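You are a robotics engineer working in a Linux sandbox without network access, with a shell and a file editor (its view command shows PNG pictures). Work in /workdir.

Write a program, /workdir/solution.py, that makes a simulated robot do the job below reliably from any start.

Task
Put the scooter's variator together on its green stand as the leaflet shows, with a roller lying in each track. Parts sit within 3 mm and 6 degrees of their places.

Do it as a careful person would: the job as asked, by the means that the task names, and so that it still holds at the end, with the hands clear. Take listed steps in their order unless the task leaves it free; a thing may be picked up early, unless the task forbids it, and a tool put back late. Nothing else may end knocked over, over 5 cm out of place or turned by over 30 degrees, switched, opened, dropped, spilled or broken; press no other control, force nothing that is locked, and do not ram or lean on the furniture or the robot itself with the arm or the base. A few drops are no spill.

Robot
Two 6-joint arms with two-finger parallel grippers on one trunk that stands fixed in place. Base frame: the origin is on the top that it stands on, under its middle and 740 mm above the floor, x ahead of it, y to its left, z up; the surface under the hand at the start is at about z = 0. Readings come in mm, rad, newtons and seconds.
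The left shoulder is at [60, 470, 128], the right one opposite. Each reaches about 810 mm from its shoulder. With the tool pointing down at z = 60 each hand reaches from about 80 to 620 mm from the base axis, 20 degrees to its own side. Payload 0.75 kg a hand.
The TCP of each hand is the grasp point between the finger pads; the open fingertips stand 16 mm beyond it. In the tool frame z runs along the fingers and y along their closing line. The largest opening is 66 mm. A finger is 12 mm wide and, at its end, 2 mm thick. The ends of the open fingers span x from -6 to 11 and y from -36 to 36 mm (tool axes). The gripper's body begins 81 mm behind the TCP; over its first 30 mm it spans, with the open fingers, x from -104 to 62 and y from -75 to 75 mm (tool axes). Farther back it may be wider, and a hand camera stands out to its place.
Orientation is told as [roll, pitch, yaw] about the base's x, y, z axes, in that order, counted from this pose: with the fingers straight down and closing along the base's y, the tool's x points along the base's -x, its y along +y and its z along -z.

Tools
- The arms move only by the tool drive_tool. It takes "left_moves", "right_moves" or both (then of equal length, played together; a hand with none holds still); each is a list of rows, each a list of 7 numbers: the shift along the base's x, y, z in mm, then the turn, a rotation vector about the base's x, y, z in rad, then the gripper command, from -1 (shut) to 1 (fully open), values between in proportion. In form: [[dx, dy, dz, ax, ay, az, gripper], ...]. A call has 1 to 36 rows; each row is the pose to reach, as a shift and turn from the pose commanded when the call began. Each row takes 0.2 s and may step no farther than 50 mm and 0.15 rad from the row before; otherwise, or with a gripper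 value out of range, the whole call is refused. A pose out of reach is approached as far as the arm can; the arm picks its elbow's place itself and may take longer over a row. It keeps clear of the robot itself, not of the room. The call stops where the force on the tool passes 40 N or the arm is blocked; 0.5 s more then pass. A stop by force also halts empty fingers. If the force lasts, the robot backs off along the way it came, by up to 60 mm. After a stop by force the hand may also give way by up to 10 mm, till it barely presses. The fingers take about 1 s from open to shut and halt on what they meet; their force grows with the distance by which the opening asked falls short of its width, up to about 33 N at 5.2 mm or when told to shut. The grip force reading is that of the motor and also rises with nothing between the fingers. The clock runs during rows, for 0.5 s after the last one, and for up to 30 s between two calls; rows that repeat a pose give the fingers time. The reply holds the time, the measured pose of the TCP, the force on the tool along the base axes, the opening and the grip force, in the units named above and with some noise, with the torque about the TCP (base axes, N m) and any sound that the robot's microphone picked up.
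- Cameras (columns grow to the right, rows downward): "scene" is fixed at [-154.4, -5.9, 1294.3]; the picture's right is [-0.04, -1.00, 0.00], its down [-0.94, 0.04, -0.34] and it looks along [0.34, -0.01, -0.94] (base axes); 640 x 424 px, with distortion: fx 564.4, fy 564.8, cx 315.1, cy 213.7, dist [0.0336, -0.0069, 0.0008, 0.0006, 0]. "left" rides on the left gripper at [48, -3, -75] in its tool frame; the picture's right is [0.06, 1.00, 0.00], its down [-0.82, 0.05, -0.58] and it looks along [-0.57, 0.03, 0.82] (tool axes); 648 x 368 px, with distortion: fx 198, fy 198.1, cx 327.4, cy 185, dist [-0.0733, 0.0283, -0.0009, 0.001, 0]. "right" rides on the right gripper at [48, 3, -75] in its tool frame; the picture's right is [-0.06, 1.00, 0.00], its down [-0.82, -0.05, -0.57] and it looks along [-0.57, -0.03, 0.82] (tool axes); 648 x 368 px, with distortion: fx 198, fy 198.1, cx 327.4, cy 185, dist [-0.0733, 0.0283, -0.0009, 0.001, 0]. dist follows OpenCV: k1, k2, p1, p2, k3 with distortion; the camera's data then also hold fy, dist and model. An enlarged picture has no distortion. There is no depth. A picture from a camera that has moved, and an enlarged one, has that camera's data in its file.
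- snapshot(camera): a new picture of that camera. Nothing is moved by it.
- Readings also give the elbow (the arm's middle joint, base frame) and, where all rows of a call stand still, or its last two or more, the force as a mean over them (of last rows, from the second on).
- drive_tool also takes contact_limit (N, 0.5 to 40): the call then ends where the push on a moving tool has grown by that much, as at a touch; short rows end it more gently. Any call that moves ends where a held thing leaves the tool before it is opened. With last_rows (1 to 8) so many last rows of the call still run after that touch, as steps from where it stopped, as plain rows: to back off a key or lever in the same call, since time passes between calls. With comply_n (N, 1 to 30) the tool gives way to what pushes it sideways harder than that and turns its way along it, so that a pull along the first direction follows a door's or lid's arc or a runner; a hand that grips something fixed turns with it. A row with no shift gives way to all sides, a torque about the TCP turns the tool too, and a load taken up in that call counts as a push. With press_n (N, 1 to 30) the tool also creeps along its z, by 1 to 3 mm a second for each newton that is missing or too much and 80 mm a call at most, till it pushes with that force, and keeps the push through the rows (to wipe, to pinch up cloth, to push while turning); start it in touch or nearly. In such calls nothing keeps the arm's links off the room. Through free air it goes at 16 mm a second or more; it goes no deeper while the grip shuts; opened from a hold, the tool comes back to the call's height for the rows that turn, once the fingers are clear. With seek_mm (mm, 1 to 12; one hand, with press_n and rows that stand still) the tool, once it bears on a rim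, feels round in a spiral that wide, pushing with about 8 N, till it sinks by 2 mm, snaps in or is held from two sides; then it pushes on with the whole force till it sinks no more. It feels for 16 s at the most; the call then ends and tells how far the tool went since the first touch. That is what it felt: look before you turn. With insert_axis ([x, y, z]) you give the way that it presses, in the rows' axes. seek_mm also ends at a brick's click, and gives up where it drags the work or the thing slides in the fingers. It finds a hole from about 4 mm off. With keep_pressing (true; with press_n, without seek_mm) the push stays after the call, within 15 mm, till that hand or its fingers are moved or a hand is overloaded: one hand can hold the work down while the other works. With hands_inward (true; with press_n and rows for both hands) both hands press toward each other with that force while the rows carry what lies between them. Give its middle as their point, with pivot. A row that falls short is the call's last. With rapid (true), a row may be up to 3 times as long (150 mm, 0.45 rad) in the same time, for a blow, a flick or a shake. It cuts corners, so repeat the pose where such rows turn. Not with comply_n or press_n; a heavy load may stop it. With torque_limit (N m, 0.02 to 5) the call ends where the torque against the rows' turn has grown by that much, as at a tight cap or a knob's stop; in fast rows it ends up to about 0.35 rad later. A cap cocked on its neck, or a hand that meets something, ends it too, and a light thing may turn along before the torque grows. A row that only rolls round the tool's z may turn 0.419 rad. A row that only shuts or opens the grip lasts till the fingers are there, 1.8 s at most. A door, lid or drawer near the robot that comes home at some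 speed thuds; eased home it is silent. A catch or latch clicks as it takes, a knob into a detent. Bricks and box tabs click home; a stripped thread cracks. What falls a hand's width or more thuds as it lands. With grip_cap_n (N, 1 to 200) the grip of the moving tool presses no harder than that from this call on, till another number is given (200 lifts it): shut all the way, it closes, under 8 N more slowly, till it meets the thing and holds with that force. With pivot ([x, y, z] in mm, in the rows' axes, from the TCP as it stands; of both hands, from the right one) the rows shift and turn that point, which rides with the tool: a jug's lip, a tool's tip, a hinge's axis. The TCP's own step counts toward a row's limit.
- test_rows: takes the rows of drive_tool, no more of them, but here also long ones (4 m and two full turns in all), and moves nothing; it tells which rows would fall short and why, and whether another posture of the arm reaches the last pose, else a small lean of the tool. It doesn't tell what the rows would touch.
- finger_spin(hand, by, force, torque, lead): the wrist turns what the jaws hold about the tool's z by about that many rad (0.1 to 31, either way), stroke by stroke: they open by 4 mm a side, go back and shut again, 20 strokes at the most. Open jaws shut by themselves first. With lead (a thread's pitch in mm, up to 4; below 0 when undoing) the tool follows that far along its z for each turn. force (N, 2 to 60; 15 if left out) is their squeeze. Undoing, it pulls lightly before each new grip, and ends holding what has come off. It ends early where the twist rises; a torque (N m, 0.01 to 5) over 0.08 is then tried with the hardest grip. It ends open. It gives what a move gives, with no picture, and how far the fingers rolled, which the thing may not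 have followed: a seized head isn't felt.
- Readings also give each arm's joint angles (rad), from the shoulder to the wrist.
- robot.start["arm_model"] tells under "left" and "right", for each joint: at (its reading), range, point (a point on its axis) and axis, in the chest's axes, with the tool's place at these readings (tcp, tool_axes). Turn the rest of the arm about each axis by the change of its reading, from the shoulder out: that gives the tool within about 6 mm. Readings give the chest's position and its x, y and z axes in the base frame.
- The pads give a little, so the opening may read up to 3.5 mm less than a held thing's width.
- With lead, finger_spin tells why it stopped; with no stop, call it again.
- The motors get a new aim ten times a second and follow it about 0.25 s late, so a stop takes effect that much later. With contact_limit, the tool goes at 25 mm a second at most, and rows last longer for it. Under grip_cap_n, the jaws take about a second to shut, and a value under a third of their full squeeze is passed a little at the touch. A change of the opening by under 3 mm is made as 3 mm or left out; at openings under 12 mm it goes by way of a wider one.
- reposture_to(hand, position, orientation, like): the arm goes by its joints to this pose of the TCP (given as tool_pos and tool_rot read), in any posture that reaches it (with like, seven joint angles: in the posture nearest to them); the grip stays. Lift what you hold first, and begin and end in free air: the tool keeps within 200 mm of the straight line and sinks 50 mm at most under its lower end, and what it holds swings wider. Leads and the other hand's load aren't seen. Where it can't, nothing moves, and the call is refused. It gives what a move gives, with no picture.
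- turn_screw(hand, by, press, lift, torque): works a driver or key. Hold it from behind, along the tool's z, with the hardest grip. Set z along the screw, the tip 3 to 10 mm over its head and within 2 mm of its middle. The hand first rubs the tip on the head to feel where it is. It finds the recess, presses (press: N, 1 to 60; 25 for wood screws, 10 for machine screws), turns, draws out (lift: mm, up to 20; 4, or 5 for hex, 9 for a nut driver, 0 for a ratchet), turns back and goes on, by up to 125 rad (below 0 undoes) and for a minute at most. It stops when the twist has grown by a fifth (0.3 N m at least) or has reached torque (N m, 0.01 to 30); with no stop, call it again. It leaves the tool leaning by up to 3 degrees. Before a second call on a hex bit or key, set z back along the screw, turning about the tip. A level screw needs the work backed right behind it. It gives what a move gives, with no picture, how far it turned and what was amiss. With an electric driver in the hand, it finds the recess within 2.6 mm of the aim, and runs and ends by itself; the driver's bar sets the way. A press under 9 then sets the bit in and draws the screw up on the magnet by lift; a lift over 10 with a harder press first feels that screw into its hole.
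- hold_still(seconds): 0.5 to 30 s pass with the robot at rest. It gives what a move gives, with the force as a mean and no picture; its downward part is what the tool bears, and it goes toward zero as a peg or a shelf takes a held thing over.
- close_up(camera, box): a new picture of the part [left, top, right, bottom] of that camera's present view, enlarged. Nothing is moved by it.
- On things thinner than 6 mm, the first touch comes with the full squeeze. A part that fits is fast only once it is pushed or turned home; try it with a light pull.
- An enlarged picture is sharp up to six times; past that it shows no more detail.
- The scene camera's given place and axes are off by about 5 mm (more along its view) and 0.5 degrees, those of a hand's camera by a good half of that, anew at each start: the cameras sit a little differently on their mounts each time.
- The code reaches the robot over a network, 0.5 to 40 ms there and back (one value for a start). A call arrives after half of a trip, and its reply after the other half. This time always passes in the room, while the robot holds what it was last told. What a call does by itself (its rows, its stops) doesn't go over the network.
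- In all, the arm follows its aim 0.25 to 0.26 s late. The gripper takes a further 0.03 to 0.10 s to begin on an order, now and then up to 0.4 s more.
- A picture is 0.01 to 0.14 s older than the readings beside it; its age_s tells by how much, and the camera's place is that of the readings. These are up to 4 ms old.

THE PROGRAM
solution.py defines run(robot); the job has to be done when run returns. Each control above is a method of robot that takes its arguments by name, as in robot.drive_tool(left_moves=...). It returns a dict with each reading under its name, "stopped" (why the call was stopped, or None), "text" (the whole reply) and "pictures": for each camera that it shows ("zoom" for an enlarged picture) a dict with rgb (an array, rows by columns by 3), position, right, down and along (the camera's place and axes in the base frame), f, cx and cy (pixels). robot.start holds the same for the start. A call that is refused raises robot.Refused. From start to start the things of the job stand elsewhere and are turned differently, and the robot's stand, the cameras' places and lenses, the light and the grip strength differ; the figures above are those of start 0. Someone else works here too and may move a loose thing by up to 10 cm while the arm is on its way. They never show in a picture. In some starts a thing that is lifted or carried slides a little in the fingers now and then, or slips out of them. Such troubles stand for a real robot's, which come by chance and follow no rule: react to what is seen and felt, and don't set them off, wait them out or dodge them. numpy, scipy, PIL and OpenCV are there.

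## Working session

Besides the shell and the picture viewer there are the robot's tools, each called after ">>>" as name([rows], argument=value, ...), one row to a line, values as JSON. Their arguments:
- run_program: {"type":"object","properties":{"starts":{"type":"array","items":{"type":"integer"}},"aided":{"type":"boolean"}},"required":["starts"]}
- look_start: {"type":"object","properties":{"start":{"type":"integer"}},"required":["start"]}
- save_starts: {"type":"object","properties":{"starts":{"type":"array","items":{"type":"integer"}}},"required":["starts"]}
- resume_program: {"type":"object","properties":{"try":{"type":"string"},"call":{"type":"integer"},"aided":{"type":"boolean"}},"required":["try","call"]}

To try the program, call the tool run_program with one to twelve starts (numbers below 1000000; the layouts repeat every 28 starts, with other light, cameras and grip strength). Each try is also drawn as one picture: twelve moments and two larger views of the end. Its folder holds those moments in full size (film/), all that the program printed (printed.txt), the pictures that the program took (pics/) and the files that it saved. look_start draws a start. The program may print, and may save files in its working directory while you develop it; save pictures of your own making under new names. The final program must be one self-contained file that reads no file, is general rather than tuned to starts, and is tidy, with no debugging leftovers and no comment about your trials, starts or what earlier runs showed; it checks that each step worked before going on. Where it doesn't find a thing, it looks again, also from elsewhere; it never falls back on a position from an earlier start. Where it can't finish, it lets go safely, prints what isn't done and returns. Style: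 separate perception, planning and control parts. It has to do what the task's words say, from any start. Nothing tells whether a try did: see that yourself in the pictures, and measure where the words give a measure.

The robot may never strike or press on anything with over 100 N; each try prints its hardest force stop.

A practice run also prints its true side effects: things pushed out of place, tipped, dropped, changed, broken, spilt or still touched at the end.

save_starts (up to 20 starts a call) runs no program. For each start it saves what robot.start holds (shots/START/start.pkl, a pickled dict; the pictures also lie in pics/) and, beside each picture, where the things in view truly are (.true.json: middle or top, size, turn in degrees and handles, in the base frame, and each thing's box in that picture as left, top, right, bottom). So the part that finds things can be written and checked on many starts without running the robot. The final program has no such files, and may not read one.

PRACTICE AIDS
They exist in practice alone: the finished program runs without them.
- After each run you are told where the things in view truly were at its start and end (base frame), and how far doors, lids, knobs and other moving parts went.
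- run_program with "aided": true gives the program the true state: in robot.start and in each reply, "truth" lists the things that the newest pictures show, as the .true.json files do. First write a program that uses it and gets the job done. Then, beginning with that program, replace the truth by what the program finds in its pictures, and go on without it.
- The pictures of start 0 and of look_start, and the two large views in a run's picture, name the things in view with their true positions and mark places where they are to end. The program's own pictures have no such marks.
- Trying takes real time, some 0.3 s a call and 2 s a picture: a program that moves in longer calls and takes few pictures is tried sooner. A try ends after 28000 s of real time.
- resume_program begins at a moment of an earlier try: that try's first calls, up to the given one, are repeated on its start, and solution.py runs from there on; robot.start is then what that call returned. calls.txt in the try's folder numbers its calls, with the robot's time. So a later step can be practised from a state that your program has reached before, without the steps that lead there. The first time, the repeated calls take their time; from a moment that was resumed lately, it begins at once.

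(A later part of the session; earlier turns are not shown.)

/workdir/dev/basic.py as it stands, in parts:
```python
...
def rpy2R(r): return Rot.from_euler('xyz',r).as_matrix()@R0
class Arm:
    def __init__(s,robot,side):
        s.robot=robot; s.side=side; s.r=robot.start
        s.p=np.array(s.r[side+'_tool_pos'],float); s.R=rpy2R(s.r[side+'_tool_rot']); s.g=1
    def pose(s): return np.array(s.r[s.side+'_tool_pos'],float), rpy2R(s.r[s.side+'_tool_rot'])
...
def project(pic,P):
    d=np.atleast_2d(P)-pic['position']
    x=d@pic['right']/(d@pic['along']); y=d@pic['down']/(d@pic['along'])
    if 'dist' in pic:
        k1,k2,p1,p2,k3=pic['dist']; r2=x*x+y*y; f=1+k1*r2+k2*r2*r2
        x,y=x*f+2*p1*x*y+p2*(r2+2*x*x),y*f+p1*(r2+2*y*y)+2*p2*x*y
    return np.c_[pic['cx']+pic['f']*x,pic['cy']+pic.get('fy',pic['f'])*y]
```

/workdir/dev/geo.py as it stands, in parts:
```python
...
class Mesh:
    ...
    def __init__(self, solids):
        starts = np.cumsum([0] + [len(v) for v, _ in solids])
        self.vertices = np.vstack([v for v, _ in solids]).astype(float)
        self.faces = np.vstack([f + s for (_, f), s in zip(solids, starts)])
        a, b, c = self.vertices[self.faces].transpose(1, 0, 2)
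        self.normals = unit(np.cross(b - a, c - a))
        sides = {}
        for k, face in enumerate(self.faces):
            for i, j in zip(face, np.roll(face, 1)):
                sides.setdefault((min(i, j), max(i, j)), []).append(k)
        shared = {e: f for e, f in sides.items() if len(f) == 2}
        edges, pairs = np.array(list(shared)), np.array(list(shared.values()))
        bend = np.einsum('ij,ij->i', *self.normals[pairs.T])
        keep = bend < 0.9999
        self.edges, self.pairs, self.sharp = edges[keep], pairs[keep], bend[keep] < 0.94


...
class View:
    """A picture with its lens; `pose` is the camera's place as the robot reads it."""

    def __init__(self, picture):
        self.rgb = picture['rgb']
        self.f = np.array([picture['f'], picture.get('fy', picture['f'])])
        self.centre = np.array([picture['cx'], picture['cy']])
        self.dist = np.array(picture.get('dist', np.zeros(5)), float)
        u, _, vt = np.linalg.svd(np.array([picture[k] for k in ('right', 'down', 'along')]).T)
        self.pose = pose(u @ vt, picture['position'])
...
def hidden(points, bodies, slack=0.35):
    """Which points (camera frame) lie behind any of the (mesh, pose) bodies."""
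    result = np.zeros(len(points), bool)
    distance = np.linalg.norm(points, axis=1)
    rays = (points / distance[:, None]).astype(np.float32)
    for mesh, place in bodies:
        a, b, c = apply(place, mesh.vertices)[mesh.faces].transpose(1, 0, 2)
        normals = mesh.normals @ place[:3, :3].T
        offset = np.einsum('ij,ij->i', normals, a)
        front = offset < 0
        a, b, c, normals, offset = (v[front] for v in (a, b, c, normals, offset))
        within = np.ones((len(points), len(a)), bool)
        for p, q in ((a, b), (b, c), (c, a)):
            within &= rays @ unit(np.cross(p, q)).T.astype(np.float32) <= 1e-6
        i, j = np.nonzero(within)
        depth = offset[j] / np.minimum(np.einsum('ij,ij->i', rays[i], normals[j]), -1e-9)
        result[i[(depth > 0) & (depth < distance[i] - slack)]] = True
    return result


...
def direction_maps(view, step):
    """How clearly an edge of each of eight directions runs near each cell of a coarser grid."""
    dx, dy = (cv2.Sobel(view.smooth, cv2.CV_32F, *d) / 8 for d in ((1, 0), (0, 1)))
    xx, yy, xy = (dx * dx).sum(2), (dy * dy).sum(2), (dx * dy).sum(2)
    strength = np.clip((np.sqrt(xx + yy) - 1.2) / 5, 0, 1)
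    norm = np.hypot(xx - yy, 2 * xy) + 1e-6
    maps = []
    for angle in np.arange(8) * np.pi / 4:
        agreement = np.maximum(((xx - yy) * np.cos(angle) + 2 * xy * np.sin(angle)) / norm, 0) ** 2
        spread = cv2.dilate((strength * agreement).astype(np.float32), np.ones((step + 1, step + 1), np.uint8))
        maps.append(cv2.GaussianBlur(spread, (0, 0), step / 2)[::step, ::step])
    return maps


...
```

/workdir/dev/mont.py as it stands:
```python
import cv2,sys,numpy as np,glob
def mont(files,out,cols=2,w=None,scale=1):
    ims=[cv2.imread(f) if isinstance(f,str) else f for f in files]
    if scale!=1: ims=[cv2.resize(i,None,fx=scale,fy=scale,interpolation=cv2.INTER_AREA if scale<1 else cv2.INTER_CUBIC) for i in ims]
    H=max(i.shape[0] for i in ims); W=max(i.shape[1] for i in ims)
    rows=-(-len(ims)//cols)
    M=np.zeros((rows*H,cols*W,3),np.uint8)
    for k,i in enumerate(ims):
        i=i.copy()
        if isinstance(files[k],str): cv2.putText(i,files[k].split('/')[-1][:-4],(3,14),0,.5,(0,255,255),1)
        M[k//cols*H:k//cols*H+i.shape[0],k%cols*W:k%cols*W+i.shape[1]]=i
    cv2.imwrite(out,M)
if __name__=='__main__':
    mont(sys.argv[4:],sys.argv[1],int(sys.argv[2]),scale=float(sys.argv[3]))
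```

```bash
cd /workdir; ls runs dev; mkdir -p src; cat > src/a_geometry.py <<'E'
# ----------------------------------------------------------------------------------------------
# Geometry: poses (4 x 4, mm) and triangle meshes
# ----------------------------------------------------------------------------------------------

X, Y, Z = np.eye(3)


def rot(vector):
    return Rotation.from_rotvec(vector).as_matrix()


def rot_z(angle):
    return rot(Z * angle)


def rotvec(matrix):
    return Rotation.from_matrix(matrix[:3, :3]).as_rotvec()


def pose(matrix=np.eye(3), point=(0, 0, 0)):
    result = np.eye(4)
    result[:3, :3], result[:3, 3] = matrix, point
    return result


def shift(x=0., y=0., z=0.):
    return pose(point=(x, y, z))


def inv(a):
    return pose(a[:3, :3].T, -a[:3, :3].T @ a[:3, 3])


def apply(a, points):
    return np.asarray(points, float) @ a[:3, :3].T + a[:3, 3]


def step_pose(step):
    """The pose of a turn (first three numbers) and a shift (last three)."""
    return pose(rot(step[:3]), step[3:6])


def pose_step(a):
    return np.r_[rotvec(a), a[:3, 3]]


def turned(a, matrix):
    """The pose turned about its own origin, by a turn given in the outer axes."""
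    return pose(matrix @ a[:3, :3], a[:3, 3])


def unit(v):
    return v / np.maximum(np.linalg.norm(v, axis=-1, keepdims=True), 1e-12)


def swing(a, b):
    """The shortest turn that takes direction a to direction b."""
    axis = np.cross(a, b)
    return rot(unit(axis) * np.arctan2(np.linalg.norm(axis), np.dot(a, b)))


def angle_between(a, b):
    return np.arctan2(np.linalg.norm(np.cross(a, b)), np.dot(a, b))


def heading(v):
    return np.arctan2(v[1], v[0])


def wrap(angle):
    return (angle + np.pi) % (2 * np.pi) - np.pi


def orthonormal(matrix):
    u, _, vt = np.linalg.svd(matrix)
    return u @ vt


class Mesh:
    """Triangles and the edges between them; `seam` tells edges where solids merge unseen."""

    def __init__(self, solids, seam=None):
        starts = np.cumsum([0] + [len(v) for v, _ in solids])
        self.vertices = np.vstack([v for v, _ in solids]).astype(float)
        self.faces = np.vstack([f + s for (_, f), s in zip(solids, starts)])
        a, b, c = self.vertices[self.faces].transpose(1, 0, 2)
        self.normals = unit(np.cross(b - a, c - a))
        sides = {}
        for k, (p, q, r) in enumerate(self.faces.tolist()):
            for i, j in ((p, q), (q, r), (r, p)):
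                sides.setdefault((min(i, j), max(i, j)), []).append(k)
        shared = {e: f for e, f in sides.items() if len(f) == 2}
        edges, pairs = np.array(list(shared)), np.array(list(shared.values()))
        bend = np.einsum('ij,ij->i', *self.normals[pairs.T])
        keep = bend < 0.9999
        if seam:
            keep &= ~seam(self.vertices[edges].mean(1))
        self.edges, self.pairs, self.sharp = edges[keep], pairs[keep], bend[keep] < 0.94
        self.radius = np.linalg.norm(self.vertices, axis=1).max()


def lathe(profile, n=48, arc=None):
    """Turns an anticlockwise (radius, height) outline about z; arc(radius) may limit the sweep."""
    columns = n + 1 if arc else n
    vertices, faces = [], []
    for i, (r, z) in enumerate(profile):
        angles = np.linspace(*(arc(r) if arc else (0, 2 * np.pi)), n + 1)[:columns]
        vertices += [[r * np.cos(a), r * np.sin(a), z] for a in angles]
        j = (i + 1) % len(profile)
        for k in range(n):
            m = (k + 1) % columns
            if r > 0:
                faces.append([i * columns + k, i * columns + m, j * columns + m])
            if profile[j][0] > 0:
                faces.append([i * columns + k, j * columns + m, j * columns + k])
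    if arc:
        for i in range(1, len(profile) - 1):
            faces += [[0, i * columns, (i + 1) * columns], [n, (i + 1) * columns + n, i * columns + n]]
    return np.array(vertices), np.array(faces)


def tube(outer, inner, length, outer_bevel, inner_bevel):
    h, a, b = length / 2, outer_bevel, inner_bevel
    return lathe([(inner + b, -h), (outer - a, -h), (outer, a - h), (outer, h - a),
                  (outer - a, h), (inner + b, h), (inner, h - b), (inner, b - h)], 40)


def convex(points, turn=0.):
    points = np.array(points, float)
    hull = ConvexHull(points)
    faces = hull.simplices.copy()
    a, b, c = points[faces].transpose(1, 0, 2)
    flipped = np.einsum('ij,ij->i', np.cross(b - a, c - a), hull.equations[:, :3]) < 0
    faces[flipped] = faces[flipped, ::-1]
    return points @ rot_z(turn).T, faces


def block(xs, ys, zs, bevel=0., turn=0.):
    """A box whose top edges may be bevelled."""
    points = [[x, y, z] for x in xs for y in ys for z in (zs[0], zs[1] - bevel)]
    if bevel:
        points += [[x, y, zs[1]] for x in (xs[0] + bevel, xs[1] - bevel)
                   for y in (ys[0] + bevel, ys[1] - bevel)]
    return convex(points, turn)
E
cat > src/b_shapes.py <<'E'
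# ----------------------------------------------------------------------------------------------
# Shapes of the things. The pulley's frame lies on the table under its shaft, x away from the label.
# ----------------------------------------------------------------------------------------------

BOARD_TOP = 9.2
TRACK_ANGLES = np.radians(np.arange(0, 360, 60))
RIB_ANGLES = np.radians([30, 150, 270])
SHAFT_TOP, RIB_TOP, WEDGE_TOP, TRACK_FLOOR = 84.2, 73.3, 54.2, 45.2


def pulley_mesh():
    solids = [block((-69.6, 69.6), (-74.6, 74.6), (BOARD_TOP, 19.1)),
              block((-66.6, -55.55), (-35, 35), (18, 19.25)),
              lathe([(20, 28), (51.02, 38.75), (51.02, 42.25), (47, 45.3), (47, 64.65), (46.4, 65.25),
                     (44.75, 65.25), (43.75, 64.25), (43.75, 37), (20, 37)]),
              lathe([(10.77, 30), (15, 30), (15, 54.25), (14, 55.25), (11.77, 55.25), (10.77, 54.25)], 32),
              lathe([(0, 19), (7, 19), (7, SHAFT_TOP - 1.5), (5.5, SHAFT_TOP), (0, SHAFT_TOP)], 32)]
    for angle in RIB_ANGLES:
        solids.append(block((34, 46), (-2, 2), (53, RIB_TOP), 1.4, angle))
        solids.append(block((24, 28.8), (-3.5, 3.5), (53, 58.25), 1.2, angle))
    for angle in TRACK_ANGLES:
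        wedge = [[44.2, 0, 37], [44.2, 0, WEDGE_TOP]]
        for tip, z in ((14.75, 37), (14.75, WEDGE_TOP - 1.2), (17.15, WEDGE_TOP)):
            wedge += [[tip, 0, z]] + [[40.6, s * (40.6 - tip) * np.tan(np.pi / 6), z] for s in (-1, 1)]
        solids.append(convex(wedge, angle + np.pi / 6))
        floor = ((27.1, 36), (27.1, TRACK_FLOOR), (44.2, 53.25), (44.2, 36))
        solids.append(convex([[x, y, z] for y in (-7.36, 7.36) for x, z in floor], angle))
        solids.append(block((11, 27.1), (-7.36, 7.36), (36, TRACK_FLOOR), 0, angle))
    return Mesh(solids)


def slide_mesh():
    """A U that opens along +x, with bevels on top."""
    back = block((-6.05, -1.8), (-5.55, 5.55), (-7.4, 7.4), 1.2)
    legs = [block((-3.1, 6.05), ys, (-7.4, 7.4), 1.2) for ys in ((-5.55, -2.35), (2.35, 5.55))]

    def seam(p):
        return (np.abs(p[:, 0] + 2.45) < 0.7) & (np.abs(p[:, 1]) > 2) & (p[:, 2] < 6.5)
    return Mesh([back, *legs], seam)


def plate_mesh():
    """The origin lies in the underside; the notches are at the ribs' angles."""
    def sweep(start):
        return lambda r: (start + np.arcsin(6.35 / r), start + 2 * np.pi / 3 - np.arcsin(6.35 / r))

    def seam(p):
        from_notch = np.abs(wrap(3 * (np.arctan2(p[:, 1], p[:, 0]) - RIB_ANGLES[0]))) / 3
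        return (np.abs(np.hypot(p[:, 0], p[:, 1]) - 28) < 0.5) & (from_notch > 0.22)
    disc = lathe([(7.3, 0), (28.2, 0), (28.2, 2.45), (11.45, 2.45), (11.45, 10.1), (11.05, 10.5), (7.3, 10.5)])
    wings = [lathe([(27.9, 0), (42.5, 0), (42.5, 2.45), (27.9, 2.45)], 16, sweep(a)) for a in RIB_ANGLES]
    return Mesh([disc, *wings], seam)


def finger_mesh(opening):
    """Both fingers in the hand's frame: the tool's axes, with the origin midway between the tips."""
    def section(side, back):
        return [[x, side * (opening / 2 + y), -back] for x in (-5 - 0.367 * back, 5 + 0.226 * back)
                for y in (-0.14 + 0.103 * back, 1.5 + 0.366 * back)]
    return Mesh([convex(section(side, 0) + section(side, 60)) for side in (-1, 1)])


PULLEY = pulley_mesh()
MESHES = {'boss': Mesh([tube(10.5, 7.25, 38, 0.8, 0.8)]),
          'roller': Mesh([tube(9, 6.3, 14, 0.7, 0.01), tube(6.3, 3.3, 14, 0.01, 0.01)]),
          'slide': slide_mesh(),
          'plate': plate_mesh(),
          'collar': Mesh([tube(12.5, 7.25, 8, 0.4, 0.8)])}
E
cat > src/c_vision.py <<'E'
# ----------------------------------------------------------------------------------------------
# Perception: fitting a known shape to the edges in a picture
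# ----------------------------------------------------------------------------------------------

class View:
    """A picture with its lens; `pose` is the camera's place as the robot reads it."""

    def __init__(self, picture):
        self.rgb = np.asarray(picture['rgb'])
        self.f = np.array([picture['f'], picture.get('fy', picture['f'])], float)
        self.centre = np.array([picture['cx'], picture['cy']], float)
        self.dist = np.array(picture.get('dist', np.zeros(5)), float)
        axes = np.array([picture[k] for k in ('right', 'down', 'along')]).T
        self.pose = pose(orthonormal(axes), picture['position'])
        self.size = np.array(self.rgb.shape[1::-1])
        self.smooth = cv2.GaussianBlur(np.sqrt(self.rgb.astype(np.float32) + 8) * 16, (0, 0), 0.8)
        self.maps = {}

    def project(self, points):
        points = np.asarray(points, float)
        x, y = np.moveaxis(points[..., :2] / np.maximum(points[..., 2:], 1e-3), -1, 0)
        k1, k2, p1, p2, _ = self.dist
        r2 = x * x + y * y
        gain = 1 + k1 * r2 + k2 * r2 * r2
        return np.stack([x * gain + 2 * p1 * x * y + p2 * (r2 + 2 * x * x),
                         y * gain + p1 * (r2 + 2 * y * y) + 2 * p2 * x * y], -1) * self.f + self.centre

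    def rays(self, pixels):
        matrix = np.array([[self.f[0], 0, self.centre[0]], [0, self.f[1], self.centre[1]], [0, 0, 1]])
        flat = cv2.undistortPoints(np.array(pixels, float).reshape(-1, 1, 2), matrix, self.dist)[:, 0]
        return unit(np.c_[flat, np.ones(len(flat))])

    def inside(self, pixels, margin=3):
        return np.all((pixels >= margin) & (pixels <= self.size - 1 - margin), axis=-1)

    def sample(self, pixels, image=None):
        grid = np.asarray(pixels, np.float32)
        flat = grid.reshape(len(grid), -1, 2)
        image = self.smooth if image is None else image
        values = cv2.remap(image, flat, None, cv2.INTER_LINEAR, borderMode=cv2.BORDER_REPLICATE)
        return values.reshape(grid.shape[:-1] + image.shape[2:])

    def direction_maps(self, step):
        """How clearly an edge of each of eight directions runs near each cell of a coarser grid."""
        if step not in self.maps:
            dx, dy = (cv2.Sobel(self.smooth, cv2.CV_32F, *d) / 8 for d in ((1, 0), (0, 1)))
            xx, yy, xy = (dx * dx).sum(2), (dy * dy).sum(2), (dx * dy).sum(2)
            strength = np.clip((np.sqrt(xx + yy) - 1.2) / 5, 0, 1)
            norm = np.hypot(xx - yy, 2 * xy) + 1e-6
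            self.maps[step] = []
            for angle in np.arange(8) * np.pi / 4:
                agreement = np.maximum(((xx - yy) * np.cos(angle) + 2 * xy * np.sin(angle)) / norm, 0) ** 2
                spread = cv2.dilate((strength * agreement).astype(np.float32), np.ones((step | 1,) * 2, np.uint8))
                self.maps[step].append(cv2.GaussianBlur(spread, (0, 0), step / 2)[::step, ::step])
        return self.maps[step]


def hidden(points, bodies, slack=0.35):
    """Which points (camera frame) lie behind any of the (mesh, pose) bodies."""
    result = np.zeros(len(points), bool)
    distance = np.linalg.norm(points, axis=1)
    rays = points / distance[:, None]
    for mesh, place in bodies:
        along = rays @ place[:3, 3]
        near = np.nonzero(~result & (place[:3, 3] @ place[:3, 3] - along ** 2 < mesh.radius ** 2))[0]
        if not len(near):
            continue
        a, b, c = apply(place, mesh.vertices)[mesh.faces].transpose(1, 0, 2)
        normals = mesh.normals @ place[:3, :3].T
        offset = np.einsum('ij,ij->i', normals, a)
        a, b, c, normals, offset = (v[offset < 0] for v in (a, b, c, normals, offset))
        within = np.ones((len(near), len(a)), bool)
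        for p, q in ((a, b), (b, c), (c, a)):
            within &= rays[near].astype(np.float32) @ unit(np.cross(p, q)).T.astype(np.float32) <= 1e-6
        i, j = np.nonzero(within)
        i = near[i]
        depth = offset[j] / np.minimum(np.einsum('ij,ij->i', rays[i], normals[j]), -1e-9)
        result[i[(depth > 0) & (depth < distance[i] - slack)]] = True
    return result


def edge_samples(view, mesh, place, covers=(), count=400, outline_only=False):
    """Points on the mesh's visible edges and the edges' directions there, in the mesh's frame."""
    vertices = apply(place, mesh.vertices)
    facing = np.einsum('ij,ij->i', mesh.normals @ place[:3, :3].T, vertices[mesh.faces[:, 0]]) < 0
    first, second = facing[mesh.pairs.T]
    wanted = (first != second) | (mesh.sharp & first & (not outline_only))
    edges = mesh.edges[wanted & np.all(vertices[mesh.edges, 2] > 5, axis=1)]
    lengths = np.linalg.norm(np.diff(unit(vertices[edges]), axis=1)[:, 0], axis=1) * view.f[0]
    total = np.cumsum(lengths)
    if not len(total):
        return np.zeros((0, 3)), np.zeros((0, 3))
    marks = np.arange(1, total[-1], max(2., total[-1] / (3 * count)))
    k = np.searchsorted(total, marks)
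    a, b = mesh.vertices[edges[k].T]
    points = b + (a - b) * ((total[k] - marks) / np.maximum(lengths[k], 1e-9))[:, None]
    seen = apply(place, points)
    keep = np.nonzero(view.inside(view.project(seen)))[0]
    keep = keep[~hidden(seen[keep], [*covers, (mesh, place)])]
    return points[keep], unit(b - a)[keep]


def image_normals(view, place, points, tangents):
    pixels = view.project(apply(place, points))
    along = unit(view.project(apply(place, points + 0.05 * tangents)) - pixels)
    return pixels, along[:, ::-1] * [1, -1]


def nearest_edges(view, pixels, normals, reach, full=8.):
    """For each sample the offset along its normal to the likeliest edge, and that edge's weight."""
    line = pixels[:, None] + np.arange(-reach - 2, reach + 3)[:, None] * normals[:, None]
    along = (normals[:, ::-1] * [1, -1])[:, None]
    colours = sum(view.sample(line + t * along) for t in (-2, 0, 2)) / 3
    change = np.linalg.norm(colours[:, 2:] - colours[:, :-2], axis=2) / 2
    left, middle, right = change[:, :-2], change[:, 1:-1], change[:, 2:]
    peak = (middle > left) & (middle >= right) & (middle > 1.6)
    fraction = 0.5 * (left - right) / np.minimum(left - 2 * middle + right, -1e-6)
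    offsets = np.arange(-reach, reach + 1) + np.clip(fraction, -0.5, 0.5)
    weights = np.minimum(middle * peak / full, 1)
    best = np.arange(len(pixels)), np.argmax(weights * np.exp(-2 * (offsets / reach) ** 2), axis=1)
    return offsets[best], weights[best]


def search_shift(view, mesh, place, radius, covers=(), step=3, centre=(0, 0, 0), samples=None):
    """Swings the pose about the camera, by up to `radius` pixels, to where its edges fit best."""
    points, tangents = samples or edge_samples(view, mesh, place, covers, 120)
    if len(points) < 12:
        return place, 0.
    pixels, normals = image_normals(view, place, points, tangents)
    maps, n = view.direction_maps(step), int(radius // step)
    bins = np.round(np.arctan2(normals[:, 1], normals[:, 0]) * 8 / np.pi).astype(int) % 8
    total = np.zeros((2 * n + 1, 2 * n + 1), np.float32)
    height, width = maps[0].shape
    for (x, y), b in zip(np.round(pixels / step).astype(int).tolist(), bins):
        x0, x1, y0, y1 = max(x - n, 0), min(x + n + 1, width), max(y - n, 0), min(y + n + 1, height)
        if x0 < x1 and y0 < y1:
            total[y0 - y + n:y1 - y + n, x0 - x + n:x1 - x + n] += maps[b][y0:y1, x0:x1]
    y, x = np.unravel_index(total.argmax(), total.shape)
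    middle = apply(place, centre)
    aim = view.rays([view.project(middle) + np.array([x - n, y - n]) * step])[0]
    return pose(swing(middle, aim)) @ place, float(total.max()) / len(points)


Fit = namedtuple('Fit', 'pose score count')


def fit_shape(view, mesh, place, spread, covers=(), reaches=(8, 6, 5, 4, 3, 3), expected=None,
              count=400, outline_only=False):
    """Refines a pose (camera frame) on the picture's edges.

    `spread` is the covariance of the step (turn, shift; own frame) from the `expected` pose.
    The score is the share of the shape's visible edges that the picture confirms.
    """
    expected = place if expected is None else expected
    prior = np.linalg.inv(spread)
    full = 20. if outline_only else 8.
    for k, reach in enumerate(reaches):
        if k % 3 == 0:
            points, tangents = edge_samples(view, mesh, place, covers, count, outline_only)
            if len(points) < 12:
                return Fit(place, 0., len(points))
        pixels, normals = image_normals(view, place, points, tangents)
        offsets, weights = nearest_edges(view, pixels, normals, reach, full)
        slope = np.stack([np.sum((view.project(apply(place, points + 1e-3 * e)) - pixels) * normals, 1)
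                          for e in np.eye(3)], 1) / 1e-3
        jacobian = np.c_[np.cross(points, slope), slope]
        pull = prior @ pose_step(inv(expected) @ place)
        step = np.zeros(6)
        for _ in range(3):
            weighted = jacobian.T * weights / (1 + ((offsets - jacobian @ step) / (0.3 * reach)) ** 2)
            step = np.linalg.solve(weighted @ jacobian + prior, weighted @ offsets - pull)
        place = place @ step_pose(step)
    agreement = np.exp(-0.5 * ((offsets - jacobian @ step) / 0.8) ** 2)
    return Fit(place, float(np.mean(np.minimum(2.5 * weights, 1) * agreement)), len(points))


def spread_of(turn_degrees, shift_mm, axes=np.eye(3)):
    """A covariance for `fit_shape` from deviations along the given axes (columns, own frame)."""
    sigma = np.r_[np.radians(turn_degrees) * np.ones(3), shift_mm * np.ones(3)]
    both = np.kron(np.eye(2), axes)
    return both @ np.diag(sigma ** 2) @ both.T
E
cat > src/0_head.py <<'E'
"""Puts a scooter variator together on its stand: boss, six rollers, three slide pieces, ramp plate, collar."""
from collections import namedtuple

import cv2
import numpy as np
from scipy.spatial import ConvexHull
from scipy.spatial.transform import Rotation
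E
cat > dev/lib.py <<'E'
import glob as _g
for _f in sorted(_g.glob('/workdir/src/*.py')):
    exec(compile(open(_f).read(),_f,'exec'),globals())
import pickle,json,glob,time
np.set_printoptions(precision=2,suppress=True,linewidth=200)
def overlay(view,bodies,covers=(),scale=1,gamma=0.7,cols=((0,0,255),(255,255,0),(255,0,255),(0,255,0),(0,255,255)),text=None):
    im=((view.rgb[...,::-1]/255.)**gamma*255).astype(np.uint8)
    im=cv2.resize(im,None,fx=scale,fy=scale,interpolation=cv2.INTER_CUBIC)
    for k,(m,T) in enumerate(bodies):
        P,_=edge_samples(view,m,T,[b for j,b in enumerate(bodies) if j!=k]+list(covers),count=300)
        if not len(P): continue
        for u in (view.project(apply(T,P))+.5)*scale-.5:
            cv2.circle(im,tuple(int(x) for x in np.round(u*8)),6 if scale>1 else 3,cols[k%len(cols)],-1,cv2.LINE_AA,3)
    if text: cv2.putText(im,text,(3,im.shape[0]-6),0,.5,(0,255,255),1)
    return im
from mont import mont
E
cat > /tmp/a.py <<'E'
import sys; sys.path.insert(0,'dev')
from lib import *
from basic import rpy2R
out={}; bad=[]
for s in (1,2,5):
    C,start,fing,log,dyn=pickle.load(open(f'runs/007_start{s}/log.pkl','rb'))
    W=shift(C[0],C[1],0); res=[]; t0=time.time()
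    for side,r,pic,n in log:
        v=View(pic); T0=inv(v.pose)@W
        cov=[(finger_mesh(66),inv(v.pose)@pose(rpy2R(r[side+'_tool_rot']),r[side+'_tool_pos'])@shift(5,0,13))]
        c=apply(T0,[0,0,55]); sm=edge_samples(v,PULLEY,T0,cov,150)
        best=max((search_shift(v,PULLEY,pose(rot(unit(c)*a))@T0,v.f[0]*.15,centre=[0,0,55],samples=sm) for a in np.radians([-6,-3,0,3,6])),key=lambda x:x[1])
        f=fit_shape(v,PULLEY,best[0],spread_of(10,30),cov,(8,8,6,6,5,4,3,3,3))
        res.append((side,r,v.pose,W@inv(f.pose),f.score,n,np.linalg.norm(c)))
        if f.score<.6: bad.append(overlay(v,[(PULLEY,f.pose)],cov,text=f'{s} {f.score:.2f}'))
    print(s,time.time()-t0,np.array([x[4] for x in res]))
    out[s]=(start,res,dyn)
pickle.dump(out,open('/tmp/cal.pkl','wb'))
print(len(bad))
if bad: mont(bad[:9],'/tmp/a.png',3)
E
export OMP_NUM_THREADS=1; python3 /tmp/a.py
```

```text
dev:
__pycache__
basic.py
draw.py
geo.py
kin.py
mont.py
pfit.py
pmodel.py

runs:
003_start0
004_start0
005_start0
006_start0
007_start1
007_start2
007_start5
1 2.994826316833496 [0.77 0.76 0.81 0.74 0.8  0.79 0.79 0.76 0.79 0.82 0.82 0.76 0.79 0.76 0.75 0.75 0.78 0.79 0.74 0.78 0.79 0.81 0.69 0.75 0.65 0.71 0.7  0.67 0.72 0.72 0.73 0.73 0.71 0.72 0.73 0.72 0.72 0.71 0.68
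 0.7  0.7  0.7  0.68 0.65]
2 2.6351852416992188 [0.76 0.77 0.8  0.79 0.73 0.75 0.79 0.78 0.78 0.8  0.69 0.77 0.74 0.68 0.77 0.81 0.77 0.79 0.79 0.77 0.76 0.76 0.79 0.75 0.76 0.77 0.78 0.73 0.78 0.73 0.82 0.77 0.72 0.76 0.79 0.77 0.78 0.76 0.79
 0.79 0.79 0.75 0.58 0.3 ]
5 2.7579216957092285 [0.77 0.79 0.8  0.76 0.77 0.78 0.79 0.77 0.73 0.75 0.77 0.77 0.73 0.77 0.8  0.8  0.76 0.77 0.8  0.78 0.76 0.78 0.78 0.77 0.74 0.73 0.71 0.69 0.78 0.76 0.79 0.82 0.77 0.79 0.74 0.82 0.76 0.78 0.75
 0.77 0.77 0.75 0.74 0.74]
2
```

```bash
cd /workdir; ls; ls src dev runs; wc -l src/* dev/*.py
```

```text
dev
pics
runs
shots
solution.py
src
start0
dev:
__pycache__
basic.py
draw.py
geo.py
kin.py
lib.py
mont.py
pfit.py
pmodel.py

runs:
003_start0
004_start0
005_start0
006_start0
007_start1
007_start2
007_start5

src:
0_head.py
a_geometry.py
b_shapes.py
c_vision.py
    7 src/0_head.py
  144 src/a_geometry.py
   68 src/b_shapes.py
  181 src/c_vision.py
   32 dev/basic.py
   21 dev/draw.py
  228 dev/geo.py
   21 dev/kin.py
   16 dev/lib.py
   14 dev/mont.py
   50 dev/pfit.py
   50 dev/pmodel.py
  832 total
```

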